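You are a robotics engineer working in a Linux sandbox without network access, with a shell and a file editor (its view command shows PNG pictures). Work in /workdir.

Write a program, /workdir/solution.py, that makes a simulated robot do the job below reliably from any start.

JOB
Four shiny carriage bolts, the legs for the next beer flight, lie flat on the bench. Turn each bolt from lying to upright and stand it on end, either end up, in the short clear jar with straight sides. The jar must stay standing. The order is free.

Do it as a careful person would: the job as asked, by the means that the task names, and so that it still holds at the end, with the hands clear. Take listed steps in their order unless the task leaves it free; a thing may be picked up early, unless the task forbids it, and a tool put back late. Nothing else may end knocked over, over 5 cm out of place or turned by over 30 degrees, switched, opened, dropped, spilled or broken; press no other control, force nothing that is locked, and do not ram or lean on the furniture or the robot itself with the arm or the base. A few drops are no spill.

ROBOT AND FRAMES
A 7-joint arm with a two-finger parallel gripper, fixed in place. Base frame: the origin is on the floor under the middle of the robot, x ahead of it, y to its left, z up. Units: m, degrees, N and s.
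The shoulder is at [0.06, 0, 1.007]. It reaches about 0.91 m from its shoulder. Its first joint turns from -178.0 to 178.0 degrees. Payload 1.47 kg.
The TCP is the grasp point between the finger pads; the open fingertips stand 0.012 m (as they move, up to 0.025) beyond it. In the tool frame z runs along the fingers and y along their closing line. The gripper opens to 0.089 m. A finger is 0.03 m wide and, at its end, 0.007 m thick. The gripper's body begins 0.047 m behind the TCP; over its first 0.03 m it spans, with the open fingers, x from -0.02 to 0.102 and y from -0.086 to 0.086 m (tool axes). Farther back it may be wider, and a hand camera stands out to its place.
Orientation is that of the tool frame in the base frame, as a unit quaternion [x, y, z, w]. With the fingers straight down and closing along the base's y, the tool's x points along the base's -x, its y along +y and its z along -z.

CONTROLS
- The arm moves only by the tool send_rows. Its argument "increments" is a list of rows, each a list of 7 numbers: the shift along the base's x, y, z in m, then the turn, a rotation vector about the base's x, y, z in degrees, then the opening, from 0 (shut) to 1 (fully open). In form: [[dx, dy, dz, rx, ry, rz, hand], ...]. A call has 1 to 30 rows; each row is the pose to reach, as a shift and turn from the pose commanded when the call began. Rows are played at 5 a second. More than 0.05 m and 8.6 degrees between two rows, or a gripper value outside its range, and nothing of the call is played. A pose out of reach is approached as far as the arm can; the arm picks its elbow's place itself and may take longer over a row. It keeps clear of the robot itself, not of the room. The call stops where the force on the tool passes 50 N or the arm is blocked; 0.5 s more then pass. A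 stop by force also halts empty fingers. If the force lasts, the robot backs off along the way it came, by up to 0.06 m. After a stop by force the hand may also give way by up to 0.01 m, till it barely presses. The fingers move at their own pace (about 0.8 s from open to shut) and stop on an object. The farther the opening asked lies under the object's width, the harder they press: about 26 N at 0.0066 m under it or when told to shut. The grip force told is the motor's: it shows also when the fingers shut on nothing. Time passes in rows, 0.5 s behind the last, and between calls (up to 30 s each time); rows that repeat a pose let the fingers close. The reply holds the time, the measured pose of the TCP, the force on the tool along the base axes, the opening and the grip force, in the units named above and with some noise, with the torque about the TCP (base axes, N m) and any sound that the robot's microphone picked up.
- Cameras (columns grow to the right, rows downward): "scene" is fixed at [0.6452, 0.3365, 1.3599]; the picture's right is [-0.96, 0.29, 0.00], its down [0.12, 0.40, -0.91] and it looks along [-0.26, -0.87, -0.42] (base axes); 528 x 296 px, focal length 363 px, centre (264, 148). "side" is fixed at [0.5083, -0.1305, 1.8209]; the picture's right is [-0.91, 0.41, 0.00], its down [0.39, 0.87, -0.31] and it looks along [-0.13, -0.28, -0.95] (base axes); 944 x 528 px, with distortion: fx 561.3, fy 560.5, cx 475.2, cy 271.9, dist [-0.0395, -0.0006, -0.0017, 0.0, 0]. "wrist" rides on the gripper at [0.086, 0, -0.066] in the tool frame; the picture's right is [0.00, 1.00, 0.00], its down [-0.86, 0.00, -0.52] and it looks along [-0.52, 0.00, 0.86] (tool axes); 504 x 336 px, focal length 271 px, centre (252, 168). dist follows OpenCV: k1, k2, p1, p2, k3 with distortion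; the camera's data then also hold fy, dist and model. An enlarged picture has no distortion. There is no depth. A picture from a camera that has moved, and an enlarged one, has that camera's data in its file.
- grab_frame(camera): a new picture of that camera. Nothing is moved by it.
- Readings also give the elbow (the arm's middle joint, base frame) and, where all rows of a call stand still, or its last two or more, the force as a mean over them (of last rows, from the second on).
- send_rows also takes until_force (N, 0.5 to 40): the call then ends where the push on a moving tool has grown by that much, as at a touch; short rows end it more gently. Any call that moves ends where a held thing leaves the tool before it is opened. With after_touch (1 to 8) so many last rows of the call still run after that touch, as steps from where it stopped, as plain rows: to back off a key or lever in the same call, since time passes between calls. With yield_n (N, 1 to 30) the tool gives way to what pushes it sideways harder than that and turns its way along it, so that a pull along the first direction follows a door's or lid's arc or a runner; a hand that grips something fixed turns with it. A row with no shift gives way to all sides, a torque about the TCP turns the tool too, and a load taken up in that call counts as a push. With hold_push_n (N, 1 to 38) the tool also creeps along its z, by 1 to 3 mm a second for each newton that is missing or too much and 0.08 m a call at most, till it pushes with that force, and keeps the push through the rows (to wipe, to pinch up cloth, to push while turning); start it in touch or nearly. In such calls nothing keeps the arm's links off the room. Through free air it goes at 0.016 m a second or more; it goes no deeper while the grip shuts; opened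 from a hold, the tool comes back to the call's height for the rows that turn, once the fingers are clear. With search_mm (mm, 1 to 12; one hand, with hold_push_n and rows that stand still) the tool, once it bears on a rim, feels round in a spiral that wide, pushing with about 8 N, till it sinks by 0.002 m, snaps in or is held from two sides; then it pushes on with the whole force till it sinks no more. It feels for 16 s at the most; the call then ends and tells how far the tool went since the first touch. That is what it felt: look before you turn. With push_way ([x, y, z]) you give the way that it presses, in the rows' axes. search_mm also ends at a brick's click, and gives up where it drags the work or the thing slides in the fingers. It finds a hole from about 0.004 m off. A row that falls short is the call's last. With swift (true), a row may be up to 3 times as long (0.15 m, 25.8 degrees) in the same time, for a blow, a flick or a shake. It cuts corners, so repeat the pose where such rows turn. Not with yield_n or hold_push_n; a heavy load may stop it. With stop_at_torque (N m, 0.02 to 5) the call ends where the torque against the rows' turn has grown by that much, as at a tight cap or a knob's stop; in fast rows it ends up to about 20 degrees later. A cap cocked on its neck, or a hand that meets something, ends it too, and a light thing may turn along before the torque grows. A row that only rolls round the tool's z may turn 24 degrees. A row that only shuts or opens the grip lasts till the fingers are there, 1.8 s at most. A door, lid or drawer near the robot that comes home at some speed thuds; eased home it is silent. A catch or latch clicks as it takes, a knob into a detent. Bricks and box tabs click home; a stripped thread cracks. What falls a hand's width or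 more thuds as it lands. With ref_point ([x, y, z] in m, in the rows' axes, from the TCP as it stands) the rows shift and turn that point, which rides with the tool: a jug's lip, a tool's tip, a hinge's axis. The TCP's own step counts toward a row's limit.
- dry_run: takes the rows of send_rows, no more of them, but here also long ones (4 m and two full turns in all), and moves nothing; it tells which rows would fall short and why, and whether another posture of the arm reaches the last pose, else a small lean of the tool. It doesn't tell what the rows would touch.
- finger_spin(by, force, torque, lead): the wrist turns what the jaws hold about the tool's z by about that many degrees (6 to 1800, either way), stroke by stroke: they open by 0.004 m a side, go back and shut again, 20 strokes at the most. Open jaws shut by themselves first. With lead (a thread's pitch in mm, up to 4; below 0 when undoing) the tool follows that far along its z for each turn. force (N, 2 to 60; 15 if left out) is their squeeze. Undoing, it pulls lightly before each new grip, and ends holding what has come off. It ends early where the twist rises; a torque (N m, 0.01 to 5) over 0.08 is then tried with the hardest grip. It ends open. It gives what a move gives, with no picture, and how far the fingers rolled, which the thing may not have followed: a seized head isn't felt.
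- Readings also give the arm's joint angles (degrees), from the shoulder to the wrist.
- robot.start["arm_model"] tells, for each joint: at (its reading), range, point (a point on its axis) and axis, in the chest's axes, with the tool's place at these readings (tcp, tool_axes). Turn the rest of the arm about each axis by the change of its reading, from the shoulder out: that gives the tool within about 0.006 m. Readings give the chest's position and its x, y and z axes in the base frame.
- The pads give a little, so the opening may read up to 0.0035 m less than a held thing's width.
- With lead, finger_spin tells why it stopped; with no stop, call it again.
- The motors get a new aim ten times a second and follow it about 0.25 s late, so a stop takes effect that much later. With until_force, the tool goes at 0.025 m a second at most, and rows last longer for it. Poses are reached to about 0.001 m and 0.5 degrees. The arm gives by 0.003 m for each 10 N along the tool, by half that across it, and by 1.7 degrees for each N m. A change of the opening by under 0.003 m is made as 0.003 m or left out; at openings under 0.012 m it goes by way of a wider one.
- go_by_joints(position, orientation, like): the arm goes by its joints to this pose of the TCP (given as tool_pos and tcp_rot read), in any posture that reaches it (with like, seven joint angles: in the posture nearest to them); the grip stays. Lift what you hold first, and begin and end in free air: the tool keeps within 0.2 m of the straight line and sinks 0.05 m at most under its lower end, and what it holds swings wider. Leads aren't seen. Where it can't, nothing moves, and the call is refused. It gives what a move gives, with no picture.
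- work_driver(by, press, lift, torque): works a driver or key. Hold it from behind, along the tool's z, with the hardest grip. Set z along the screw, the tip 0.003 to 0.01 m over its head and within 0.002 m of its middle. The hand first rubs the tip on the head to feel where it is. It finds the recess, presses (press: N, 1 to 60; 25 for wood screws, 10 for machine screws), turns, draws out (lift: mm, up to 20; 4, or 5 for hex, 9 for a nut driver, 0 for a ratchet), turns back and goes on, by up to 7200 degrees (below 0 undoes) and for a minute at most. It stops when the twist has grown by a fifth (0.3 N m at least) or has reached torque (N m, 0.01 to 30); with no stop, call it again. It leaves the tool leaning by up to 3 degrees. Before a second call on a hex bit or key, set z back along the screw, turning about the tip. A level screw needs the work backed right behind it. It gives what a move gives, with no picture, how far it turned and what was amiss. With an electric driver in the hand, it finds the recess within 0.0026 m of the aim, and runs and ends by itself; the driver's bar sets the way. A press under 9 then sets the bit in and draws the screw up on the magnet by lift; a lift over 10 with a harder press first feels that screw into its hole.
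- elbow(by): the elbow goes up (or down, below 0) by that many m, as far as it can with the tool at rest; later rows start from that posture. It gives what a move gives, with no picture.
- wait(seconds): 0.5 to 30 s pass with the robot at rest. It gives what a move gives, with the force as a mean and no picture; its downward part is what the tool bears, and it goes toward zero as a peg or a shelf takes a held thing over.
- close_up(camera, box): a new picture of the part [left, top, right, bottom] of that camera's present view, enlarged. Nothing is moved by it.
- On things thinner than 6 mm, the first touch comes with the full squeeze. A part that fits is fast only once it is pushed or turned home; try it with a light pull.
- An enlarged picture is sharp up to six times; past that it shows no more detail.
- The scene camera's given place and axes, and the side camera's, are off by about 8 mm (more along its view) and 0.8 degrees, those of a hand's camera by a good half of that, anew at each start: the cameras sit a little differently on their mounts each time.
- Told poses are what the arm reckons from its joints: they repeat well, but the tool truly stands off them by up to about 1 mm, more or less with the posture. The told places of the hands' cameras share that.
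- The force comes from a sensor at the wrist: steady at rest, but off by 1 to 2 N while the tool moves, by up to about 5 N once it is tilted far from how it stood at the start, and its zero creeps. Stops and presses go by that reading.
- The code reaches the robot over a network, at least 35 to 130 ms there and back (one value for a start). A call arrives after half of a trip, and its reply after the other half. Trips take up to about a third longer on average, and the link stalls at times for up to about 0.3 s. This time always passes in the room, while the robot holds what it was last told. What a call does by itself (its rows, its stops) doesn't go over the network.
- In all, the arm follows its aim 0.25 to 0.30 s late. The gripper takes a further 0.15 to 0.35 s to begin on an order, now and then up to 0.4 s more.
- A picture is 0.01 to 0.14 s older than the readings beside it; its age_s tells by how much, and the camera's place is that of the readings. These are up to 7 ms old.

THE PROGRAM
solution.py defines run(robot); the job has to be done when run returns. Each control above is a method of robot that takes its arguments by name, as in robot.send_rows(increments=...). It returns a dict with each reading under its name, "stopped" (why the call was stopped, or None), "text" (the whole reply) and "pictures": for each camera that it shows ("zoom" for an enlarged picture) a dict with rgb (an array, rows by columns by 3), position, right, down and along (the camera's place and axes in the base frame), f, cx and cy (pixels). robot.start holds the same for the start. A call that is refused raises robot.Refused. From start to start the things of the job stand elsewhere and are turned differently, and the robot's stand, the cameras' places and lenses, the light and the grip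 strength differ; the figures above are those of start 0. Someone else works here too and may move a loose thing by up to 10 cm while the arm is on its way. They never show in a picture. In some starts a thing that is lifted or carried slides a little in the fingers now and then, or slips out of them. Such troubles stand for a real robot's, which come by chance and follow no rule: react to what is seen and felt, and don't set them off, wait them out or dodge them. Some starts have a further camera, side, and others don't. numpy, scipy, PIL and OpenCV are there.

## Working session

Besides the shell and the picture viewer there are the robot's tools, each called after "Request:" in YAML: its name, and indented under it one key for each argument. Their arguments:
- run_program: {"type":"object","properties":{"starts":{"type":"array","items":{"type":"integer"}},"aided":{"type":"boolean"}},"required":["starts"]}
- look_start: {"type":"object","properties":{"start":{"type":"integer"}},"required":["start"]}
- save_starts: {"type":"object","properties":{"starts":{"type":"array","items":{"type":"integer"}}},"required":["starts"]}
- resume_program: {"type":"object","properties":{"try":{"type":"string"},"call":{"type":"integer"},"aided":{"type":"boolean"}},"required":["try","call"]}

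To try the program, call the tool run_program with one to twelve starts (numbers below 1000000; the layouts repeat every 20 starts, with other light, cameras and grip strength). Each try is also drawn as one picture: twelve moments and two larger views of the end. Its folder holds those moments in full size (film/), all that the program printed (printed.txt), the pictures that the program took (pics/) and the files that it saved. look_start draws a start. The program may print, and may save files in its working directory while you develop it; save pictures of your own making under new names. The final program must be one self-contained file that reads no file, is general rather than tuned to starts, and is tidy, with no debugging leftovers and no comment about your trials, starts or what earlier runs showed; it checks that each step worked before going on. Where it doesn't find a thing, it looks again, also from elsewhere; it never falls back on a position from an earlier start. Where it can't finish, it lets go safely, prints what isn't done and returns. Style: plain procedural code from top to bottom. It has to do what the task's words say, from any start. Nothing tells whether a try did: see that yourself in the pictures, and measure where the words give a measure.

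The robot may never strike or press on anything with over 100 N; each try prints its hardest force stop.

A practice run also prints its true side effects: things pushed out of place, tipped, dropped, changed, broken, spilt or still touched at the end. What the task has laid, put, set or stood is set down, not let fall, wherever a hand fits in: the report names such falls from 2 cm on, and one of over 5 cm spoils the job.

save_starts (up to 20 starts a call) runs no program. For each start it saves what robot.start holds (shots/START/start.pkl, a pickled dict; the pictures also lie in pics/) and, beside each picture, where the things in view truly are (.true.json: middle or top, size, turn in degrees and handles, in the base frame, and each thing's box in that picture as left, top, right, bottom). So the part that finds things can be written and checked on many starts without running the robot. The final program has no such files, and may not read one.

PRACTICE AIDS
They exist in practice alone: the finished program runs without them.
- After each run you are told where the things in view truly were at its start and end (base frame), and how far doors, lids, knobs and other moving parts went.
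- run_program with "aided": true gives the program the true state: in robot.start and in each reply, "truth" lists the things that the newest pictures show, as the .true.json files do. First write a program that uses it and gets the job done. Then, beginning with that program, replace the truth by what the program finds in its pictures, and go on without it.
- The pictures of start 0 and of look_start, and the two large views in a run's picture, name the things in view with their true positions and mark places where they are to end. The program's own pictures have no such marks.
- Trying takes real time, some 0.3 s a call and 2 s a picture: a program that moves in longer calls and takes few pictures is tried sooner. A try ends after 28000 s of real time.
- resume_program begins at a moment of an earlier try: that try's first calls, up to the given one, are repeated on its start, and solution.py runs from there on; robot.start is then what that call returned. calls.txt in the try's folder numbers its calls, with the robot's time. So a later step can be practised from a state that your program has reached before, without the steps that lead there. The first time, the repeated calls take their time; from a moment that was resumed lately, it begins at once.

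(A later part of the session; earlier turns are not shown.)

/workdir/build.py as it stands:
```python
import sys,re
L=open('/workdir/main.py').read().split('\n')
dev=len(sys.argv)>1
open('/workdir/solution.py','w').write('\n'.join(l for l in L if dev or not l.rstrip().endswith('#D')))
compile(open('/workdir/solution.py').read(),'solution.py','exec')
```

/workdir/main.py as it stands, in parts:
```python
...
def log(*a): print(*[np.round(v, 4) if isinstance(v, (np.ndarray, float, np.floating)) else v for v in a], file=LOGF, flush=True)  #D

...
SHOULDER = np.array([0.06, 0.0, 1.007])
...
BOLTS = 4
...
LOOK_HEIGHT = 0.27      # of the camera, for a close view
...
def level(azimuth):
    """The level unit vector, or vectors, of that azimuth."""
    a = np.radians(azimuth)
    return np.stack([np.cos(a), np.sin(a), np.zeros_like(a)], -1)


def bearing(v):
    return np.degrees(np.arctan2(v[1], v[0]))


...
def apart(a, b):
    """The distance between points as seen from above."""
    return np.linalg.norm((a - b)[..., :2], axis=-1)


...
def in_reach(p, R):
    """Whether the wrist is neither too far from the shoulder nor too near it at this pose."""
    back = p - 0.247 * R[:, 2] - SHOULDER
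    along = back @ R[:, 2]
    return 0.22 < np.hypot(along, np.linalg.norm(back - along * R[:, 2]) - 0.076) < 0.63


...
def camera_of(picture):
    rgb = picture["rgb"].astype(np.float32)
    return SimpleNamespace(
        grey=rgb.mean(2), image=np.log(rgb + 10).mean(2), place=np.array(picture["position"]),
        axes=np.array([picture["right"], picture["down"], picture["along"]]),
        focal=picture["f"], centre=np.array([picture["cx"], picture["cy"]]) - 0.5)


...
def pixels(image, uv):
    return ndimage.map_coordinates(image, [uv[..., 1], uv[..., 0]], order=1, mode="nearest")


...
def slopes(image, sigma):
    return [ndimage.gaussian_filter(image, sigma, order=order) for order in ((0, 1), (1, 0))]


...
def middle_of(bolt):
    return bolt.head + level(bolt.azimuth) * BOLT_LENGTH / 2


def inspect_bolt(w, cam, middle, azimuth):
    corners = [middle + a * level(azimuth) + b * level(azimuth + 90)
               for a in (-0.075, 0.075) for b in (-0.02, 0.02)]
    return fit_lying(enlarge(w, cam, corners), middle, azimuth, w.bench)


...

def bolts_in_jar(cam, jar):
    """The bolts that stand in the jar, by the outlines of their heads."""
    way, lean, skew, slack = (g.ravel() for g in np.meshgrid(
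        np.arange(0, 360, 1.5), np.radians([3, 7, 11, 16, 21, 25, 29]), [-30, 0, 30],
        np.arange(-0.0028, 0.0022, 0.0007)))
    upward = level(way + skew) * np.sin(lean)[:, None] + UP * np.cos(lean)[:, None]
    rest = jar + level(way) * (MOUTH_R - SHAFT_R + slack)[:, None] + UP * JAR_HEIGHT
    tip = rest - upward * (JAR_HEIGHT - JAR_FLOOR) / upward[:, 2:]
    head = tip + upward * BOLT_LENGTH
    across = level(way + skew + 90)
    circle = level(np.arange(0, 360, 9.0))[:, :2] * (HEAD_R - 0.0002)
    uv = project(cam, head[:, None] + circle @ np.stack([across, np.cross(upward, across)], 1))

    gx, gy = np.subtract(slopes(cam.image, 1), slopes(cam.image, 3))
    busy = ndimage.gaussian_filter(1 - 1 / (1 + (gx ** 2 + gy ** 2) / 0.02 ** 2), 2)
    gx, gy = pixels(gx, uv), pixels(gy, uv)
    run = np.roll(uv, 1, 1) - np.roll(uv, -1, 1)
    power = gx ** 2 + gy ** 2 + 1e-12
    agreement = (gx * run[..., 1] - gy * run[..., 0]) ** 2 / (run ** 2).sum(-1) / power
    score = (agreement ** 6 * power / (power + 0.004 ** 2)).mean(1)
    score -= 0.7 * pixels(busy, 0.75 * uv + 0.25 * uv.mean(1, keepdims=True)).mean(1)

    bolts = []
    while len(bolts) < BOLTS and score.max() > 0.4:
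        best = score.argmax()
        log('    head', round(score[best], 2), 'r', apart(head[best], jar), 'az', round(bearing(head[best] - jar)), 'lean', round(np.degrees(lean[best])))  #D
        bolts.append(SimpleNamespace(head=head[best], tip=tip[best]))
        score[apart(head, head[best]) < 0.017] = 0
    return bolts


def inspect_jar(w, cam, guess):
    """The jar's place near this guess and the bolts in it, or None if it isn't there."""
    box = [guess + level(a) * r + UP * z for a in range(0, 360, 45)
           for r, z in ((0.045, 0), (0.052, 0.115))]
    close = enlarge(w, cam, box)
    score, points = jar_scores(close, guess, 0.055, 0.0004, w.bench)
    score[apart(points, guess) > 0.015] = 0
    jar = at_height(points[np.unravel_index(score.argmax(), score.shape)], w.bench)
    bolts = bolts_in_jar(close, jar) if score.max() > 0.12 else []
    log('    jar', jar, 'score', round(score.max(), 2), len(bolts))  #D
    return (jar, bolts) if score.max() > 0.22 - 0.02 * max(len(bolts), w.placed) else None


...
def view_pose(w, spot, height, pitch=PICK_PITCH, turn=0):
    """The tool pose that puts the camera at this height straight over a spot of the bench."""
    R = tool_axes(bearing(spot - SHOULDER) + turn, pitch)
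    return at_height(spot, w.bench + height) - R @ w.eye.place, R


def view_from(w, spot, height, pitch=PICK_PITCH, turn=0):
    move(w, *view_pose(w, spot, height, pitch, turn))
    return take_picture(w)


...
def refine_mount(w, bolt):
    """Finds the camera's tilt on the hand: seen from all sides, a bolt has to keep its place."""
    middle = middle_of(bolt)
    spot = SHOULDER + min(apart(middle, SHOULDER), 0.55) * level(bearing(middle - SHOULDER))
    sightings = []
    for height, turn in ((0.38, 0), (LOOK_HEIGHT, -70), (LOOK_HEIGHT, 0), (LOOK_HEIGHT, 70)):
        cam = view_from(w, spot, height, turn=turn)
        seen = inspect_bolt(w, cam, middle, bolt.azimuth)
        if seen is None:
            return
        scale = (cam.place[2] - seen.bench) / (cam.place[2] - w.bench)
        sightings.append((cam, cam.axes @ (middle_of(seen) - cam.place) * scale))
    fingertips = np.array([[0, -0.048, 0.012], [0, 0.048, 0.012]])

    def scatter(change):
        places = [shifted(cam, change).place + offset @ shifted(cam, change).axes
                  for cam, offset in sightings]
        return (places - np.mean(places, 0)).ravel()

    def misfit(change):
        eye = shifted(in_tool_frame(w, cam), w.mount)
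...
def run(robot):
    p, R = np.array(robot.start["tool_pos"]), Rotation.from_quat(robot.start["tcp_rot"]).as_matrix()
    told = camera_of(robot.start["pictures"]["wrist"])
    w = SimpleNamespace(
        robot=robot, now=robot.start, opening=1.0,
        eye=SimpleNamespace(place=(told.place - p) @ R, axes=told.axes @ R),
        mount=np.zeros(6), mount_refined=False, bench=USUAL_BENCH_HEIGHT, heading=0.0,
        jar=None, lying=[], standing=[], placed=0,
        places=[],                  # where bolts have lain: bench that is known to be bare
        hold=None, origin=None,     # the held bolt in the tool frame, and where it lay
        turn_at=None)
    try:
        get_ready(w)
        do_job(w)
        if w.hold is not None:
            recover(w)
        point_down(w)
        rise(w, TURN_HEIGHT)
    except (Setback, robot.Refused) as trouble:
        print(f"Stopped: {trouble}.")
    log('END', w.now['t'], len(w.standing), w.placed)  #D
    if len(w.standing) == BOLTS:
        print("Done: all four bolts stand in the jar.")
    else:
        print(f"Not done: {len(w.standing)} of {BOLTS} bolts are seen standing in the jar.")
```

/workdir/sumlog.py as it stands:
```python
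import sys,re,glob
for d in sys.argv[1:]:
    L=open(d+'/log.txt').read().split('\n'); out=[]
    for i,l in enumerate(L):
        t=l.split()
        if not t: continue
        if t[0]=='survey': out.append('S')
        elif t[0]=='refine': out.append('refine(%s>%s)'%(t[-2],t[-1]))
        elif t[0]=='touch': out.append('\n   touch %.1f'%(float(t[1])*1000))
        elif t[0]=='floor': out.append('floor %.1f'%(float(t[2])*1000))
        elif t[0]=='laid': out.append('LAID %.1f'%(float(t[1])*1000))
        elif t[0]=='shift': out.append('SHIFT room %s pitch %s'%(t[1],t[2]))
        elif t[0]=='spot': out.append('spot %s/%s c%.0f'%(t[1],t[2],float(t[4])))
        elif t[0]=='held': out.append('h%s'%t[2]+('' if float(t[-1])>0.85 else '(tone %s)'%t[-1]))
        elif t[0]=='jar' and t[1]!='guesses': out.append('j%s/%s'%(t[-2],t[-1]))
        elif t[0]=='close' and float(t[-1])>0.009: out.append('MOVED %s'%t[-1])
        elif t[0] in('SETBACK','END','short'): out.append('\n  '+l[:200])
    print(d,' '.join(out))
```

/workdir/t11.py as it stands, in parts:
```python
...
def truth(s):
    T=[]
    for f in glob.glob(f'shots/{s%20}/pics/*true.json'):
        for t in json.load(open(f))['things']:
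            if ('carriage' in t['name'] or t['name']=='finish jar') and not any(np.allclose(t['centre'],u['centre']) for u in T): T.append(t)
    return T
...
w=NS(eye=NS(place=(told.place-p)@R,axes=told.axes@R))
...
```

View /workdir/view/m.png

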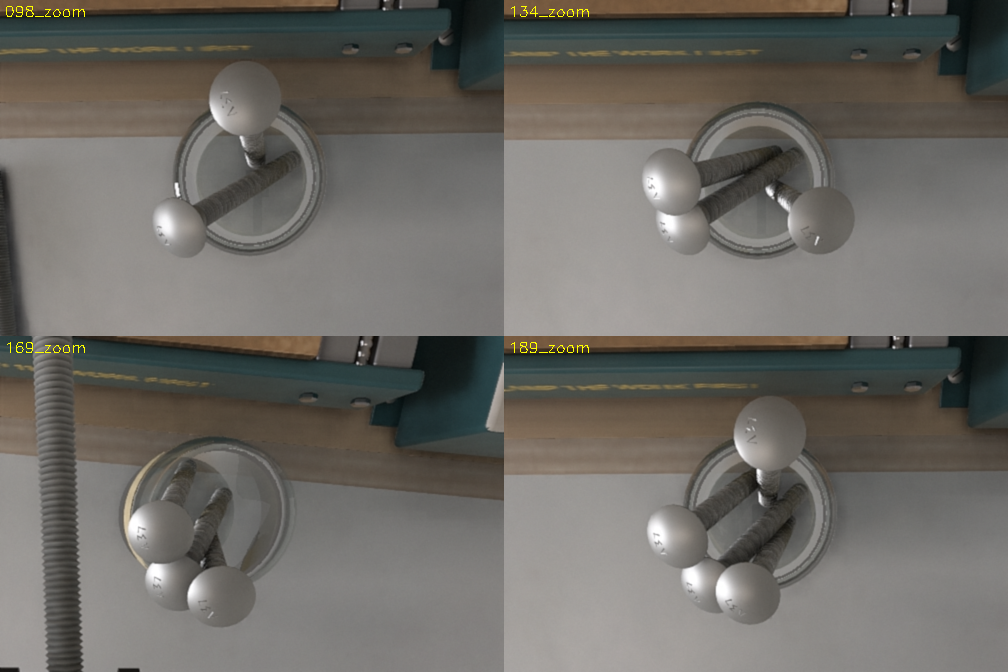

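```bash
cd /workdir && python3 - <<'EOF'
s=open('main.py').read()
def rep(a,b):
    global s
    assert s.count(a)==1,(a,s.count(a))
    s=s.replace(a,b)
rep('''    rgb = picture["rgb"].astype(np.float32)
    return SimpleNamespace(
        grey=rgb.mean(2), image=np.log(rgb + 10).mean(2), place=np.array(picture["position"]),
        axes=''','''    rgb = picture["rgb"].astype(np.float32)
    light = np.log(rgb + 10)
    return SimpleNamespace(
        grey=rgb.mean(2), image=light.mean(2), tint=2 * (light[..., 0] - light[..., 2]),
        place=np.array(picture["position"]),
        axes=''')
rep('''def bolts_in_jar(cam, jar):
    """The bolts that stand in the jar, by the outlines of their heads."""''','''def bolts_in_jar(cam, jar, expected):
    """The bolts in the jar, by the outlines of their heads. Unexpected ones have to be plainer."""''')
rep('''    gx, gy = np.subtract(slopes(cam.image, 1), slopes(cam.image, 3))
    busy = ndimage.gaussian_filter(1 - 1 / (1 + (gx ** 2 + gy ** 2) / 0.02 ** 2), 2)
    gx, gy = pixels(gx, uv), pixels(gy, uv)
    run = np.roll(uv, 1, 1) - np.roll(uv, -1, 1)
    power = gx ** 2 + gy ** 2 + 1e-12
    agreement = (gx * run[..., 1] - gy * run[..., 0]) ** 2 / (run ** 2).sum(-1) / power
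''','''    edges = np.array([np.subtract(slopes(cam.image, 1), slopes(cam.image, 3)),
                      np.subtract(slopes(cam.tint, 1.5), slopes(cam.tint, 4))])
    busy = ndimage.gaussian_filter(1 - 1 / (1 + (edges[0] ** 2).sum(0) / 0.02 ** 2), 2)
    gx, gy = (np.array([pixels(edge, uv) for edge in edges[:, k]]) for k in (0, 1))
    run = np.roll(uv, 1, 1) - np.roll(uv, -1, 1)
    power = (gx ** 2 + gy ** 2).sum(0) + 1e-12
    agreement = ((gx * run[..., 1] - gy * run[..., 0]) ** 2).sum(0) / (run ** 2).sum(-1) / power
''')
rep("score.max() > 0.4:","score.max() > (0.34 if len(bolts) < expected else 0.47):")
rep("bolts_in_jar(close, jar) if","bolts_in_jar(close, jar, w.placed) if")
rep('''    middle = middle_of(bolt)
    spot = SHOULDER + min(apart(middle, SHOULDER), 0.55) * level(bearing(middle - SHOULDER))
    sightings = []
    for height, turn in ((0.38, 0), (LOOK_HEIGHT, -70), (LOOK_HEIGHT, 0), (LOOK_HEIGHT, 70)):
        cam = view_from(w, spot, height, turn=turn)
        seen = inspect_bolt(w, cam, middle, bolt.azimuth)
        if seen is None:
            return
        scale = (cam.place[2] - seen.bench) / (cam.place[2] - w.bench)
        sightings.append((cam, cam.axes @ (middle_of(seen) - cam.place) * scale))
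''','''    middle, sightings = middle_of(bolt), []
    for height, turn in ((0.38, 0), (LOOK_HEIGHT, -65), (LOOK_HEIGHT, 0), (LOOK_HEIGHT, 65)):
        if in_reach(*view_pose(w, middle, height, turn=turn)):
            cam = view_from(w, middle, height, turn=turn)
            seen = inspect_bolt(w, cam, middle, bolt.azimuth)
            if seen is None:
                return
            scale = (cam.place[2] - seen.bench) / (cam.place[2] - w.bench)
            sightings.append((cam, cam.axes @ (middle_of(seen) - cam.place) * scale))
    if len(sightings) < 3:
        return
''')
rep('''    else:
        print(f"Not done: {len(w.standing)} of {BOLTS} bolts are seen standing in the jar.")''','''    else:
        print(f"Not known to be done: bolts were set down in the jar {w.placed} times, and "
              f"{len(w.standing)} of {BOLTS} are seen standing in it.")''')
open('main.py','w').write(s)
EOF
python3 build.py dev; python3 - <<'EOF'
from t11 import *
w.bench=0.86
for s in range(20):
    T=truth(s); out=[]
    for t in T:
        if 'carriage' in t['name']:
            c=np.array(t['centre']); out.append((round(m.apart(c,m.SHOULDER),2),''.join('01'[int(m.in_reach(*m.view_pose(w,c,h,turn=tu)))] for h,tu in ((0.38,0),(.27,-65),(.27,0),(.27,65)))))
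    print(s,[(float(a),b) for a,b in sorted(out)])
EOF
```

```text
0 [(0.62, '1111'), (0.62, '1111'), (0.66, '1111'), (0.66, '1111')]
1 [(0.57, '1111'), (0.59, '1111'), (0.6, '1111'), (0.63, '1111')]
2 [(0.52, '1111'), (0.53, '1111'), (0.56, '1111'), (0.57, '1111')]
3 [(0.52, '1111'), (0.54, '1111'), (0.55, '1111'), (0.59, '1111')]
4 [(0.57, '1111'), (0.58, '1111'), (0.61, '1111'), (0.62, '1111')]
5 [(0.52, '1111'), (0.53, '1111'), (0.56, '1111'), (0.57, '1111')]
6 [(0.51, '1111'), (0.54, '1111'), (0.54, '1111'), (0.6, '1111')]
7 [(0.52, '1111'), (0.53, '1111'), (0.56, '1111'), (0.57, '1111')]
8 [(0.57, '1111'), (0.59, '1111'), (0.6, '1111'), (0.63, '1111')]
9 [(0.56, '1111'), (0.59, '1111'), (0.59, '1111'), (0.64, '1111')]
10 [(0.57, '1111'), (0.58, '1111'), (0.61, '1111'), (0.62, '1111')]
11 [(0.57, '1111'), (0.58, '1111'), (0.61, '1111'), (0.62, '1111')]
12 [(0.62, '1111'), (0.62, '1111'), (0.66, '1111'), (0.66, '1111')]
13 [(0.56, '1111'), (0.59, '1111'), (0.59, '1111'), (0.64, '1111')]
14 [(0.57, '1111'), (0.58, '1111'), (0.61, '1111'), (0.62, '1111')]
15 [(0.51, '1111'), (0.54, '1111'), (0.54, '1111'), (0.6, '1111')]
16 [(0.62, '1111'), (0.63, '1111'), (0.64, '1111'), (0.68, '1111')]
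17 [(0.57, '1111'), (0.59, '1111'), (0.6, '1111'), (0.63, '1111')]
18 [(0.52, '1111'), (0.54, '1111'), (0.55, '1111'), (0.59, '1111')]
19 [(0.52, '1111'), (0.54, '1111'), (0.55, '1111'), (0.59, '1111')]
```

Request:
run_program:
  starts: [41,45,47,48,49,50,51,52,53,54]

```text
start 41: the program ran to its end; ended at 295 s after 157 calls; force stops 0; side effects: none; picture: runs/012_start41/film.png
truly, at the start (base frame, m): new carriage bolt middle [0.602, -0.249, 0.868], turned -135.0 degrees; finish jar middle [0.433, -0.177, 0.902], turned 88.0 degrees; new carriage bolt middle [0.518, -0.334, 0.868], turned -135.0 degrees; new carriage bolt middle [0.334, -0.518, 0.868], turned -135.0 degrees; new carriage bolt middle [0.249, -0.602, 0.868], turned -135.0 degrees
truly, at the end (base frame, m): new carriage bolt middle [0.417, -0.174, 0.922], turned 5.0 degrees; finish jar middle [0.433, -0.178, 0.902], turned 88.0 degrees; new carriage bolt middle [0.44, -0.163, 0.921], turned -28.0 degrees; new carriage bolt middle [0.428, -0.194, 0.922], turned -15.0 degrees; new carriage bolt middle [0.449, -0.182, 0.922], turned -26.0 degrees
truly, parts that move: start button slides from 0 (shut) to 3 (open) mm: -0 at the start, -0 to -0 on the way, -0 at the end; stop button slides from 0 (shut) to 5 (open) mm: 0 at the start, 0 to 0 on the way, 0 at the end; router power switch turns from 0 (shut) to 90 (open) degrees: 0 at the start, 0 to 0 on the way, 0 at the end; program dial turns from 0 (shut) to 90 (open) degrees: 0 at the start, 0 to 0 on the way, 0 at the end; second hold-down clamp turns from 0 (shut) to 90 (open) degrees: 0 at the start, 0 to 0 on the way, 0 at the end; first hold-down clamp turns from 0 (shut) to 90 (open) degrees: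 0 at the start, 0 to 0 on the way, 0 at the end; inner cupboard door turns from 0 (shut) to 100 (open) degrees: 0 at the start, 0 to 0 on the way, 0 at the end
Done: all four bolts stand in the jar.

start 45: the program ran to its end; ended at 320 s after 168 calls; force stops 0; side effects: none; picture: runs/012_start45/film.png
truly, at the start (base frame, m): new carriage bolt middle [0.602, -0.178, 0.868], turned -135.0 degrees; finish jar middle [0.299, -0.313, 0.902], turned 62.0 degrees; new carriage bolt middle [0.518, -0.263, 0.868], turned -135.0 degrees; new carriage bolt middle [0.334, -0.447, 0.868], turned -135.0 degrees; new carriage bolt middle [0.249, -0.532, 0.868], turned -135.0 degrees; start button middle [0.454, -0.588, 0.926], slid to -0.0 (shut 0.0, open 0.003); stop button middle [0.412, -0.631, 0.935], slid to 0.0 (shut 0.0, open 0.005); router power switch middle [0.499, -0.633, 0.932], turned to 0.0 degrees (shut 0.0, open 90.0); program dial middle [0.46, -0.671, 0.932], turned to 0.0 degrees (shut 0.0, open 90.0); second hold-down clamp middle [0.62, -0.557, 0.948], turned to 0.0 degrees (shut 0.0, open 90.0)
truly, at the end (base frame, m): new carriage bolt middle [0.287, -0.302, 0.922], turned -25.0 degrees; finish jar middle [0.299, -0.313, 0.902], turned 62.0 degrees; new carriage bolt middle [0.31, -0.326, 0.922], turned -65.0 degrees; new carriage bolt middle [0.31, -0.301, 0.922], turned -45.0 degrees; new carriage bolt middle [0.287, -0.325, 0.922], turned -44.0 degrees; start button middle [0.454, -0.588, 0.926], slid to -0.0 (shut 0.0, open 0.003); stop button middle [0.412, -0.631, 0.935], slid to 0.0 (shut 0.0, open 0.005)
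truly, parts that move: start button slides from 0 (shut) to 3 (open) mm: -0 at the start, -0 to -0 on the way, -0 at the end; stop button slides from 0 (shut) to 5 (open) mm: 0 at the start, 0 to 0 on the way, 0 at the end; router power switch turns from 0 (shut) to 90 (open) degrees: 0 at the start, 0 to 0 on the way, 0 at the end; program dial turns from 0 (shut) to 90 (open) degrees: 0 at the start, 0 to 0 on the way, 0 at the end; second hold-down clamp turns from 0 (shut) to 90 (open) degrees: 0 at the start, 0 to 0 on the way, 0 at the end; first hold-down clamp turns from 0 (shut) to 90 (open) degrees: 0 at the start, 0 to 0 on the way, 0 at the end; drill chuck turns from 0 (shut) to 360 (open) degrees: 0 at the start, 0 to 0 on the way, 0 at the end; drill switch turns from 0 (shut) to 90 (open) degrees: 0 at the start, 0 to 0 on the way, 0 at the end
Done: all four bolts stand in the jar.

start 47: the program ran to its end; ended at 321 s after 170 calls; force stops 0; side effects: none; picture: runs/012_start47/film.png
truly, at the start (base frame, m): new carriage bolt middle [0.602, -0.178, 0.868], turned -135.0 degrees; finish jar middle [0.422, -0.2, 0.902], turned 54.0 degrees; new carriage bolt middle [0.518, -0.263, 0.868], turned -135.0 degrees; new carriage bolt middle [0.334, -0.447, 0.868], turned -135.0 degrees; new carriage bolt middle [0.249, -0.532, 0.868], turned -135.0 degrees
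truly, at the end (base frame, m): new carriage bolt middle [0.418, -0.216, 0.922], turned -17.0 degrees; finish jar middle [0.422, -0.2, 0.902], turned 54.0 degrees; new carriage bolt middle [0.428, -0.184, 0.922], turned -19.0 degrees; new carriage bolt middle [0.437, -0.208, 0.922], turned -38.0 degrees; new carriage bolt middle [0.406, -0.197, 0.922], turned 3.0 degrees
truly, parts that move: start button slides from 0 (shut) to 3 (open) mm: -0 at the start, -0 to -0 on the way, -0 at the end; stop button slides from 0 (shut) to 5 (open) mm: 0 at the start, 0 to 0 on the way, 0 at the end; second hold-down clamp turns from 0 (shut) to 90 (open) degrees: 0 at the start, 0 to 0 on the way, 0 at the end; router power switch turns from 0 (shut) to 90 (open) degrees: 0 at the start, 0 to 0 on the way, 0 at the end; program dial turns from 0 (shut) to 90 (open) degrees: 0 at the start, 0 to 0 on the way, 0 at the end; first hold-down clamp turns from 0 (shut) to 90 (open) degrees: 0 at the start, 0 to 0 on the way, 0 at the end; top supply drawer slides from 0 (shut) to 360 (open) mm: 0 at the start, 0 to 0 on the way, 0 at the end; second clamp stud slides from 0 (shut) to 3 (open) mm: 0 at the start, 0 to 0 on the way, 0 at the end
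Done: all four bolts stand in the jar.

start 48: the program ran to its end; ended at 312 s after 170 calls; force stops 0; side effects: none; picture: runs/012_start48/film.png
truly, at the start (base frame, m): new carriage bolt middle [0.602, -0.249, 0.868], turned -135.0 degrees; finish jar middle [0.306, -0.361, 0.902], turned -66.0 degrees; new carriage bolt middle [0.518, -0.334, 0.868], turned -135.0 degrees; new carriage bolt middle [0.334, -0.517, 0.868], turned -135.0 degrees; new carriage bolt middle [0.249, -0.602, 0.868], turned -135.0 degrees
truly, at the end (base frame, m): new carriage bolt middle [0.293, -0.35, 0.922], turned -22.0 degrees; finish jar middle [0.306, -0.361, 0.902], turned -66.0 degrees; new carriage bolt middle [0.318, -0.372, 0.922], turned -63.0 degrees; new carriage bolt middle [0.317, -0.349, 0.922], turned -41.0 degrees; new carriage bolt middle [0.294, -0.373, 0.922], turned -43.0 degrees; start button middle [0.454, -0.659, 0.926], slid to -0.0 (shut 0.0, open 0.003)
truly, parts that move: start button slides from 0 (shut) to 3 (open) mm: -0 at the start, -0 to -0 on the way, -0 at the end; second hold-down clamp turns from 0 (shut) to 90 (open) degrees: 0 at the start, 0 to 0 on the way, 0 at the end; stop button slides from 0 (shut) to 5 (open) mm: 0 at the start, 0 to 0 on the way, 0 at the end; first hold-down clamp turns from 0 (shut) to 90 (open) degrees: 0 at the start, 0 to 0 on the way, 0 at the end; top supply drawer slides from 0 (shut) to 360 (open) mm: 0 at the start, 0 to 0 on the way, 0 at the end; router power switch turns from 0 (shut) to 90 (open) degrees: 0 at the start, 0 to 0 on the way, 0 at the end
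Done: all four bolts stand in the jar.

start 49: the program ran to its end; ended at 320 s after 169 calls; force stops 0; side effects: none; picture: runs/012_start49/film.png
truly, at the start (base frame, m): new carriage bolt middle [0.673, -0.178, 0.868], turned -135.0 degrees; finish jar middle [0.489, -0.138, 0.902], turned 60.0 degrees; new carriage bolt middle [0.588, -0.263, 0.868], turned -135.0 degrees; new carriage bolt middle [0.404, -0.447, 0.868], turned -135.0 degrees; new carriage bolt middle [0.32, -0.532, 0.868], turned -135.0 degrees
truly, at the end (base frame, m): new carriage bolt middle [0.473, -0.139, 0.922], turned 17.0 degrees; finish jar middle [0.489, -0.139, 0.902], turned 60.0 degrees; new carriage bolt middle [0.491, -0.122, 0.922], turned -4.0 degrees; new carriage bolt middle [0.488, -0.156, 0.922], turned -4.0 degrees; new carriage bolt middle [0.506, -0.142, 0.922], turned -25.0 degrees
truly, parts that move: start button slides from 0 (shut) to 3 (open) mm: -0 at the start, -0 to -0 on the way, -0 at the end; stop button slides from 0 (shut) to 5 (open) mm: 0 at the start, 0 to 0 on the way, 0 at the end; second hold-down clamp turns from 0 (shut) to 90 (open) degrees: 0 at the start, 0 to 0 on the way, 0 at the end; router power switch turns from 0 (shut) to 90 (open) degrees: 0 at the start, 0 to 0 on the way, 0 at the end; program dial turns from 0 (shut) to 90 (open) degrees: 0 at the start, 0 to 0 on the way, 0 at the end; top supply drawer slides from 0 (shut) to 360 (open) mm: 0 at the start, 0 to 0 on the way, 0 at the end
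Done: all four bolts stand in the jar.

start 50: the program ran to its end; ended at 325 s after 178 calls; force stops 0; side effects: none; picture: runs/012_start50/film.png
truly, at the start (base frame, m): new carriage bolt middle [0.638, -0.213, 0.868], turned -135.0 degrees; finish jar middle [0.421, -0.307, 0.902], turned -123.0 degrees; new carriage bolt middle [0.553, -0.298, 0.868], turned -135.0 degrees; new carriage bolt middle [0.369, -0.482, 0.868], turned -135.0 degrees; new carriage bolt middle [0.284, -0.567, 0.868], turned -135.0 degrees
truly, at the end (base frame, m): new carriage bolt middle [0.415, -0.322, 0.922], turned -22.0 degrees; finish jar middle [0.421, -0.307, 0.902], turned -123.0 degrees; new carriage bolt middle [0.428, -0.292, 0.922], turned -24.0 degrees; new carriage bolt middle [0.436, -0.316, 0.922], turned -43.0 degrees; new carriage bolt middle [0.405, -0.304, 0.922], turned -3.0 degrees; start button middle [0.489, -0.624, 0.926], slid to -0.0 (shut 0.0, open 0.003); stop button middle [0.447, -0.666, 0.935], slid to 0.0 (shut 0.0, open 0.005)
truly, parts that move: start button slides from 0 (shut) to 3 (open) mm: -0 at the start, -0 to -0 on the way, -0 at the end; stop button slides from 0 (shut) to 5 (open) mm: 0 at the start, 0 to 0 on the way, 0 at the end; second hold-down clamp turns from 0 (shut) to 90 (open) degrees: 0 at the start, 0 to 0 on the way, 0 at the end; router power switch turns from 0 (shut) to 90 (open) degrees: 0 at the start, 0 to 0 on the way, 0 at the end; program dial turns from 0 (shut) to 90 (open) degrees: 0 at the start, 0 to 0 on the way, 0 at the end
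Done: all four bolts stand in the jar.

start 51: the program ran to its end; ended at 319 s after 174 calls; force stops 0; side effects: none; picture: runs/012_start51/film.png
truly, at the start (base frame, m): new carriage bolt middle [0.638, -0.213, 0.868], turned -135.0 degrees; finish jar middle [0.209, -0.413, 0.902], turned 98.0 degrees; new carriage bolt middle [0.553, -0.298, 0.868], turned -135.0 degrees; new carriage bolt middle [0.369, -0.482, 0.868], turned -135.0 degrees; new carriage bolt middle [0.284, -0.567, 0.868], turned -135.0 degrees
truly, at the end (base frame, m): new carriage bolt middle [0.218, -0.427, 0.922], turned -67.0 degrees; finish jar middle [0.209, -0.413, 0.902], turned 98.0 degrees; new carriage bolt middle [0.195, -0.421, 0.922], turned -57.0 degrees; new carriage bolt middle [0.2, -0.399, 0.922], turned -46.0 degrees; new carriage bolt middle [0.222, -0.403, 0.922], turned -57.0 degrees; stop button middle [0.447, -0.666, 0.935], slid to 0.0 (shut 0.0, open 0.005); start button middle [0.489, -0.624, 0.926], slid to -0.0 (shut 0.0, open 0.003)
truly, parts that move: start button slides from 0 (shut) to 3 (open) mm: -0 at the start, -0 to -0 on the way, -0 at the end; stop button slides from 0 (shut) to 5 (open) mm: 0 at the start, 0 to 0 on the way, 0 at the end; second hold-down clamp turns from 0 (shut) to 90 (open) degrees: 0 at the start, 0 to 0 on the way, 0 at the end; router power switch turns from 0 (shut) to 90 (open) degrees: 0 at the start, 0 to 0 on the way, 0 at the end; program dial turns from 0 (shut) to 90 (open) degrees: 0 at the start, 0 to 0 on the way, 0 at the end; first hold-down clamp turns from 0 (shut) to 90 (open) degrees: 0 at the start, 0 to 0 on the way, 0 at the end; drill chuck turns from 0 (shut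) to 360 (open) degrees: 0 at the start, 0 to 0 on the way, 0 at the end; drill switch turns from 0 (shut) to 90 (open) degrees: 0 at the start, 0 to 0 on the way, 0 at the end
Done: all four bolts stand in the jar.

start 52: the program ran to its end; ended at 282 s after 152 calls; force stops 0; side effects: none; picture: runs/012_start52/film.png
truly, at the start (base frame, m): new carriage bolt middle [0.673, -0.249, 0.868], turned -135.0 degrees; finish jar middle [0.42, -0.28, 0.902], turned -80.0 degrees; new carriage bolt middle [0.588, -0.334, 0.868], turned -135.0 degrees; new carriage bolt middle [0.404, -0.517, 0.868], turned -135.0 degrees; new carriage bolt middle [0.32, -0.602, 0.868], turned -135.0 degrees
truly, at the end (base frame, m): new carriage bolt middle [0.405, -0.273, 0.922], turned -2.0 degrees; finish jar middle [0.42, -0.28, 0.902], turned -80.0 degrees; new carriage bolt middle [0.428, -0.265, 0.922], turned -32.0 degrees; new carriage bolt middle [0.413, -0.295, 0.922], turned -24.0 degrees; new carriage bolt middle [0.434, -0.289, 0.922], turned -50.0 degrees
truly, parts that move: start button slides from 0 (shut) to 3 (open) mm: -0 at the start, -0 to -0 on the way, -0 at the end; stop button slides from 0 (shut) to 5 (open) mm: 0 at the start, 0 to 0 on the way, 0 at the end; router power switch turns from 0 (shut) to 90 (open) degrees: 0 at the start, 0 to 0 on the way, 0 at the end; program dial turns from 0 (shut) to 90 (open) degrees: 0 at the start, 0 to 0 on the way, 0 at the end; second hold-down clamp turns from 0 (shut) to 90 (open) degrees: 0 at the start, 0 to 0 on the way, 0 at the end; first hold-down clamp turns from 0 (shut) to 90 (open) degrees: 0 at the start, 0 to 0 on the way, 0 at the end; top supply drawer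 slides from 0 (shut) to 360 (open) mm: 0 at the start, 0 to 0 on the way, 0 at the end
Done: all four bolts stand in the jar.

start 53: the program ran to its end; ended at 358 s after 304 calls; force stops 0; side effects: none; picture: runs/012_start53/film.png
truly, at the start (base frame, m): new carriage bolt middle [0.673, -0.178, 0.868], turned -135.0 degrees; finish jar middle [0.247, -0.358, 0.902], turned -114.0 degrees; new carriage bolt middle [0.588, -0.263, 0.868], turned -135.0 degrees; new carriage bolt middle [0.404, -0.447, 0.868], turned -135.0 degrees; new carriage bolt middle [0.32, -0.532, 0.868], turned -135.0 degrees; start button middle [0.525, -0.588, 0.926], slid to -0.0 (shut 0.0, open 0.003); stop button middle [0.482, -0.631, 0.935], slid to 0.0 (shut 0.0, open 0.005)
truly, at the end (base frame, m): new carriage bolt middle [0.254, -0.374, 0.922], turned -53.0 degrees; finish jar middle [0.247, -0.358, 0.902], turned -114.0 degrees; new carriage bolt middle [0.233, -0.368, 0.922], turned -53.0 degrees; new carriage bolt middle [0.261, -0.349, 0.922], turned -63.0 degrees; new carriage bolt middle [0.234, -0.347, 0.922], turned -33.0 degrees; start button middle [0.525, -0.588, 0.926], slid to -0.0 (shut 0.0, open 0.003); second hold-down clamp middle [0.691, -0.557, 0.948], turned to 0.0 degrees (shut 0.0, open 90.0); stop button middle [0.482, -0.631, 0.935], slid to 0.0 (shut 0.0, open 0.005); router power switch middle [0.569, -0.633, 0.932], turned to 0.0 degrees (shut 0.0, open 90.0); program dial middle [0.531, -0.671, 0.932], turned to 0.0 degrees (shut 0.0, open 90.0)
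truly, parts that move: start button slides from 0 (shut) to 3 (open) mm: -0 at the start, -0 to -0 on the way, -0 at the end; stop button slides from 0 (shut) to 5 (open) mm: 0 at the start, 0 to 0 on the way, 0 at the end; second hold-down clamp turns from 0 (shut) to 90 (open) degrees: 0 at the start, 0 to 0 on the way, 0 at the end; program dial turns from 0 (shut) to 90 (open) degrees: 0 at the start, 0 to 0 on the way, 0 at the end; router power switch turns from 0 (shut) to 90 (open) degrees: 0 at the start, 0 to 0 on the way, 0 at the end; first hold-down clamp turns from 0 (shut) to 90 (open) degrees: 0 at the start, 0 to 0 on the way, 0 at the end; inner cupboard door turns from 0 (shut) to 100 (open) degrees: 0 at the start, 0 to 0 on the way, 0 at the end; top supply drawer slides from 0 (shut) to 360 (open) mm: 0 at the start, 0 to 0 on the way, 0 at the end
Not known to be done: bolts were set down in the jar 4 times, and 3 of 4 are seen standing in it.

start 54: the program ran to its end; ended at 370 s after 185 calls; force stops 0; side effects: none; picture: runs/012_start54/film.png
truly, at the start (base frame, m): new carriage bolt middle [0.638, -0.213, 0.868], turned -135.0 degrees; finish jar middle [0.289, -0.384, 0.902], turned -114.0 degrees; new carriage bolt middle [0.553, -0.298, 0.868], turned -135.0 degrees; new carriage bolt middle [0.369, -0.482, 0.868], turned -135.0 degrees; new carriage bolt middle [0.284, -0.567, 0.868], turned -135.0 degrees
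truly, at the end (base frame, m): new carriage bolt middle [0.301, -0.396, 0.922], turned -66.0 degrees; finish jar middle [0.289, -0.384, 0.902], turned -114.0 degrees; new carriage bolt middle [0.278, -0.396, 0.922], turned -45.0 degrees; new carriage bolt middle [0.301, -0.373, 0.922], turned -43.0 degrees; new carriage bolt middle [0.276, -0.374, 0.922], turned -25.0 degrees; start button middle [0.489, -0.624, 0.926], slid to -0.0 (shut 0.0, open 0.003); stop button middle [0.447, -0.666, 0.935], slid to 0.0 (shut 0.0, open 0.005)
truly, parts that move: start button slides from 0 (shut) to 3 (open) mm: -0 at the start, -0 to -0 on the way, -0 at the end; stop button slides from 0 (shut) to 5 (open) mm: 0 at the start, 0 to 0 on the way, 0 at the end; router power switch turns from 0 (shut) to 90 (open) degrees: 0 at the start, 0 to 0 on the way, 0 at the end; program dial turns from 0 (shut) to 90 (open) degrees: 0 at the start, 0 to 0 on the way, 0 at the end; second hold-down clamp turns from 0 (shut) to 90 (open) degrees: 0 at the start, 0 to 0 on the way, 0 at the end; first hold-down clamp turns from 0 (shut) to 90 (open) degrees: 0 at the start, 0 to 0 on the way, 0 at the end; drill chuck turns from 0 (shut) to 360 (open) degrees: 0 at the start, 0 to 0 on the way, 0 at the end
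The bolt went deeper than the jar's floor; looking for the jar again.
Done: all four bolts stand in the jar.
```

```bash
cd /workdir && cp main.py main_v2.py; python3 sumlog.py runs/012_* | cut -c1-260; grep -B12 -A12 "floor.*-0.00[3-9]" runs/012_start54/log.txt | cut -c1-160 | grep -v "  stop"; grep -n "head\|  jar \[\|spot" runs/012_start53/log.txt | sed -n 1,50p
```

```text
runs/012_start41 S j0.22/0 j0.07/0 j0.06/0 S j0.33/0 refine(0.0027>0.0005) j0.59/0 
   touch 1.9 j0.52/0 h64.0 spot 0/0 c0 h62.9 h62.9 floor -1.1 j0.51/1 
   touch -0.3 j0.49/1 h68.1 spot 85/-20 c1 h64.1 h64.2 floor -0.1 j0.42/2 
   touch 0.3 j0.4/2 h64.0 spot -90/20 c1 h60.3 h60.4 floor -1.4 j0.33/3 
   touch 0.2 j0.35/3 h68.6 spot -180/0 c5 h67.4 h67.5 floor -1.2 j0.26/4 
  END 294.9 4 4
runs/012_start45 S j0.36/0 refine(0.0009>0.0005) j0.6/0 
   touch -0.6 j0.55/0 h69.3 spot 0/0 c0 h67.6 h67.6 floor 0.2 j0.53/1 
   touch 0.2 j0.5/1 h68.9 spot 85/-20 c1 h68.1 h68.3 floor -1.1 j0.41/2 
   touch 0.5 j0.42/2 h68.9 spot -85/20 c1 h68.4 h68.4 floor 0.0 j0.32/3 SHIFT room 0.047 pitch 90 
   touch -1.1 LAID -0.7 
   touch 0.3 j0.38/3 h69.3 spot -180/0 c2 h67.8 h67.8 floor -0.6 j0.25/4 
  END 319.6 4 4
runs/012_start47 S j0.35/0 refine(0.0008>0.0004) j0.62/0 
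   touch -0.7 j0.52/0 h67.9 spot 0/0 c0 h67.7 h67.7 floor -1.3 j0.58/1 
   touch 0.1 j0.51/1 h68.6 spot 85/-20 c1 h67.8 h67.8 floor -1.5 j0.46/2 
   touch 0.3 j0.43/2 h68.4 spot -85/20 c1 h67.9 h67.9 floor -1.8 j0.34/3 SHIFT room 0.0196 pitch 90 
   touch -0.6 LAID -0.5 
   touch 0.4 j0.36/3 h67.8 spot -180/0 c2 h67.5 h67.7 floor -1.4 j0.25/4 
  END 321.2 4 4
runs/012_start48 S j0.08/0 j0.05/0 j0.34/0 refine(0.0007>0.0004) j0.6/0 
   touch 0.1 j0.47/0 h69.0 spot 0/0 c0 h67.7 h67.5 floor -0.7 j0.52/1 
   touch 0.2 j0.44/1 h68.6 spot 85/-20 c1 h67.7 h67.8 floor -2.1 j0.4/2 
   touch 0.1 j0.37/2 h68.3 spot -85/20 c1 h67.6 h67.7 floor -2.0 j0.31/3 SHIFT room 0.0681 pitch 90 
   touch -0.5 LAID -0.4 
   touch 0.5 j0.27/3 h68.9 spot -180/0 c2 h67.6 h67.4 floor -2.6 j0.23/4 
  END 312.4 4 4
runs/012_start49 S j0.33/0 refine(0.0009>0.0002) j0.6/0 
   touch -0.5 j0.55/0 h68.6 spot 0/0 c0 h68.1 h68.0 floor -1.2 j0.53/1 
   touch 0.1 j0.51/1 h67.9 spot 85/-20 c1 h67.6 h67.6 floor -2.2 j0.43/2 
   touch -0.2 j0.42/2 h68.3 spot -85/20 c1 h68.4 h68.4 floor -1.3 j0.33/3 SHIFT room 0.0673 pitch 90 
   touch -0.3 LAID -0.4 
   touch 0.5 j0.33/3 h68.1 spot -180/0 c3 h67.9 h68.0 floor -1.8 j0.27/4 
  END 319.5 4 4
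runs/012_start50 S j0.4/0 refine(0.0008>0.0003) j0.57/0 
   touch -0.7 j0.42/0 h68.1 spot 0/0 c0 h67.6 h67.6 floor -1.0 j0.5/1 
   touch 0.0 j0.4/1 h69.0 spot 85/-20 c1 h67.9 h67.9 floor -1.8 j0.38/2 
   touch 0.0 j0.33/2 h69.0 spot -85/20 c1 h68.2 h68.3 floor -2.1 j0.28/3 SHIFT room 0.0363 pitch 90 
   touch -0.5 LAID -0.4 
   touch 0.5 j0.3/3 h68.7 spot -180/0 c2 h68.1 h68.1 floor -1.4 j0.21/4 
  END 324.6 4 4
runs/012_start51 S j0.08/0 j0.14/0 j0.06/0 S j0.08/0 j0.3/0 refine(0.0013>0.0006) j0.61/0 
   touch -0.0 j0.54/0 h69.5 spot 0/0 c0 h68.0 h68.1 floor -0.6 j0.55/1 
   touch -0.2 j0.48/1 h69.2 spot 85/-10 c0 h68.0 h68.1 floor -1.2 j0.44/2 
   touch 0.1 j0.42/2 h56.9 spot -85/20 c1 h55.0 h55.1 floor -0.2 j0.33/3 SHIFT room 0.0747 pitch 90 
   touch -0.4 LAID -0.1 
   touch 0.4 j0.36/3 h69.5 spot -180/0 c3 h68.7 h68.6 floor -0.2 j0.23/4 
  END 319.2 4 4
runs/012_start52 S j0.46/0 refine(0.0004>0.0002) j0.62/0 
   touch -0.2 j0.56/0 h68.7 spot 0/0 c0 h63.9 h63.9 floor -1.5 j0.52/1 
   touch 0.1 j0.52/1 h64.0 spot 85/-20 c1 h63.1 h62.5 floor -1.6 j0.43/2 
   touch -0.2 j0.43/2 h68.1 spot -85/20 c1 h67.9 h67.9 floor -0.9 j0.33/3 
   touch -0.2 j0.4/3 h63.9 spot -180/-10 c2 h63.2 h63.4 floor -1.2 j0.24/4 
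  END 282.0 4 4
runs/012_start53 S j0.04/0 j0.04/0 j0.14/0 S j0.05/0 j0.21/0 j0.04/0 S j0.04/0 j0.08/0 j0.05/0 S j0.07/0 j0.05/0 j0.04/0 S j0.47/0 refine(0.0013>0.0003) j0.5/0 
   touch 1.2 j0.36/0 h69.0 spot 0/0 c0 h67.5 h67.5 floor -1.8 j0.41/0 
   touch -0.1 j0.35/0 h69.1 spot 85/0 c0 h68.0 h67.9 floor -1.6 j0.35/2 
   touch 0.0 j0.3/2 h69.5 spot -85/20 c1 h67.7 h67.9 floor -1.6 j0.27/3 
   touch -0.1 j0.27/3 h68.8 spot -180/-10 c1 h68.4 h68.3 floor -1.7 j0.18/3 S S S S S S S S S S S 
  END 356.3 3 4
runs/012_start54 S j0.07/0 j0.4/0 refine(0.0017>0.0007) j0.63/0 
   touch -0.7 j0.51/0 h69.1 spot 0/0 c0 h67.9 h67.9 floor -2.3 j0.53/1 
   touch 0.2 j0.48/1 h69.0 spot 85/-20 c1 h68.2 h68.3 floor -3.1 j0.43/2 
   touch -0.3 j0.43/2 h69.4 spot -85/20 c1 h67.9 h68.1 floor -2.6 j0.31/3 SHIFT room 0.0326 pitch 90 
   touch -0.2 LAID -0.4 
   touch 0.3 j0.33/3 h69.3 spot -180/0 c2 h68.0 h67.9 floor -4.1 j0.35/3 h68.1 spot -180/0 c3 h66.8 h66.6 floor -4.0 j0.23/4 
  END 370.1 4 4
  close [ 0.6011 -0.1784  0.872 ] -44.7 0.862 moved 0.0035
bolt 100.1 [ 0.6011 -0.1784  0.872 ] room 0.2714
  touch 0.0002 [-19.5, 14.4, 3.3, 117.6, -17.1, 33.1, 41.4]
  gap 0.0216
    head 0.78 r 0.0246 az -135 lean 7
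    jar [ 0.2896 -0.3836  0.8612] score 0.48 1
    held angle 69.0 depth 0.0005 y 0.0002 0.0 tone 0.95
  spot 85 -20 cost 0.6667 way -50.0265
    held angle 68.2 depth -0.0002 y 0.0 0.0 tone 0.93
    held angle 68.3 depth 0.0001 y 0.0 0.0 tone 0.93
  floor 144.9 -0.0031 [-9.9, 30.7, -26.5, 97.2, -43.1, 98.4, -56.5] [-1.9, 1.8, 1.8]
    head 0.72 r 0.0246 az -48 lean 7
    head 0.64 r 0.0246 az -133 lean 7
    jar [ 0.2882 -0.3834  0.8612] score 0.43 2
    fit_lying [ 0.2859 -0.5693  0.8717] snr 44.7 tone 0.99 len 0.1008 stretch 0.997
  close [ 0.2476 -0.5309  0.8722] -45.0 0.862 moved 0.0055
bolt 163.9 [ 0.2476 -0.5309  0.8722] room 0.0446
  touch -0.0003 [-37.3, 16.6, -36.7, 118.3, 31.4, 35.6, -50.1]
  gap 0.0216
    head 0.75 r 0.0241 az -136 lean 3
    head 0.71 r 0.0234 az -47 lean 3
    jar [ 0.2884 -0.3848  0.8609] score 0.43 2
--
  touch 0.0003 [-15.3, 27.0, -62.7, 116.4, 49.5, 44.0, -62.1]
  gap 0.0216
    head 0.73 r 0.0241 az -137 lean 3
    head 0.7 r 0.0236 az -46 lean 11
    head 0.68 r 0.0253 az 140 lean 7
    jar [ 0.2884 -0.3852  0.861 ] score 0.33 3
    held angle 69.3 depth 0.0009 y 0.0002 0.014 tone 0.95
  spot -180 0 cost 1.6115 way -315.1842
    held angle 68.0 depth -0.0011 y 0.0001 0.012 tone 0.95
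    held angle 67.9 depth -0.0002 y -0.0 0.014 tone 0.94
  floor 311.9 -0.0041 [100.9, -27.0, -116.7, 120.5, -76.7, 113.6, -35.7] [-1.4, 0.9, 0.9]
    head 0.74 r 0.0236 az -137 lean 11
    head 0.72 r 0.0232 az -47 lean 7
    head 0.71 r 0.0256 az 140 lean 11
    jar [ 0.2886 -0.3854  0.861 ] score 0.35 3
    held angle 68.1 depth 0.0013 y 0.0003 0.012 tone 0.95
  spot -180 0 cost 2.5653 way -315.1467
    held angle 66.8 depth -0.0012 y -0.0 0.014 tone 0.94
    held angle 66.6 depth -0.0003 y -0.0 0.014 tone 0.94
  floor 349.2 -0.004 [110.6, -19.7, -129.6, 120.7, -71.4, 105.5, -38.1] [-1.8, 1.2, 1.0]
    head 0.75 r 0.0246 az -48 lean 7
    head 0.71 r 0.0242 az 141 lean 11
    head 0.67 r 0.0249 az 42 lean 11
    head 0.63 r 0.0246 az -134 lean 7
    jar [ 0.2884 -0.384   0.861 ] score 0.23 4
END 370.1 4 4
13:    jar [ 0.2842 -0.2433  0.859 ] score 0.04 0
14:    jar [ 0.3618 -0.1117  0.859 ] score 0.04 0
15:    jar [ 0.2462 -0.3577  0.859 ] score 0.14 0
19:    jar [ 0.3092 -0.1153  0.859 ] score 0.05 0
20:    jar [ 0.2468 -0.3577  0.859 ] score 0.21 0
21:    jar [ 0.2108 -0.2341  0.859 ] score 0.04 0
25:    jar [ 0.2692 -0.2464  0.859 ] score 0.04 0
26:    jar [ 0.246 -0.358  0.859] score 0.08 0
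27:    jar [ 0.1356 -0.3196  0.859 ] score 0.05 0
31:    jar [ 0.2839 -0.3351  0.859 ] score 0.07 0
32:    jar [ 0.3819 -0.0295  0.859 ] score 0.05 0
33:    jar [ 0.3367 -0.1739  0.859 ] score 0.04 0
37:    jar [ 0.2467 -0.3576  0.859 ] score 0.47 0
43:    jar [ 0.2477 -0.359   0.859 ] score 0.5 0
50:    jar [ 0.2475 -0.3584  0.8602] score 0.36 0
52:  spot 0 0 cost 0.0 way -142.7504
57:    jar [ 0.2477 -0.359   0.8602] score 0.41 0
64:    jar [ 0.2475 -0.3584  0.8601] score 0.35 0
66:  spot 85 0 cost 0.0 way -57.7504
71:    head 0.55 r 0.0241 az -58 lean 3
72:    head 0.36 r 0.0246 az -144 lean 7
73:    jar [ 0.2477 -0.3582  0.8601] score 0.35 2
80:    head 0.56 r 0.0239 az -55 lean 7
81:    head 0.41 r 0.0234 az -145 lean 3
82:    jar [ 0.2463 -0.3592  0.8601] score 0.3 2
84:  spot -85 20 cost 0.6667 way -227.9374
89:    head 0.52 r 0.026 az 138 lean 7
90:    head 0.49 r 0.0236 az -73 lean 11
91:    head 0.35 r 0.0253 az -147 lean 7
92:    jar [ 0.2493 -0.359   0.8601] score 0.27 3
99:    head 0.57 r 0.0246 az 135 lean 7
100:    head 0.42 r 0.0243 az -70 lean 11
101:    head 0.39 r 0.0239 az -146 lean 7
102:    jar [ 0.2479 -0.3588  0.86  ] score 0.27 3
104:  spot -180 -10 cost 1.0279 way -322.6703
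109:    head 0.5 r 0.0246 az -70 lean 7
110:    head 0.45 r 0.0246 az 138 lean 7
111:    head 0.42 r 0.0237 az 35 lean 7
112:    jar [ 0.2481 -0.3582  0.86  ] score 0.18 3
```

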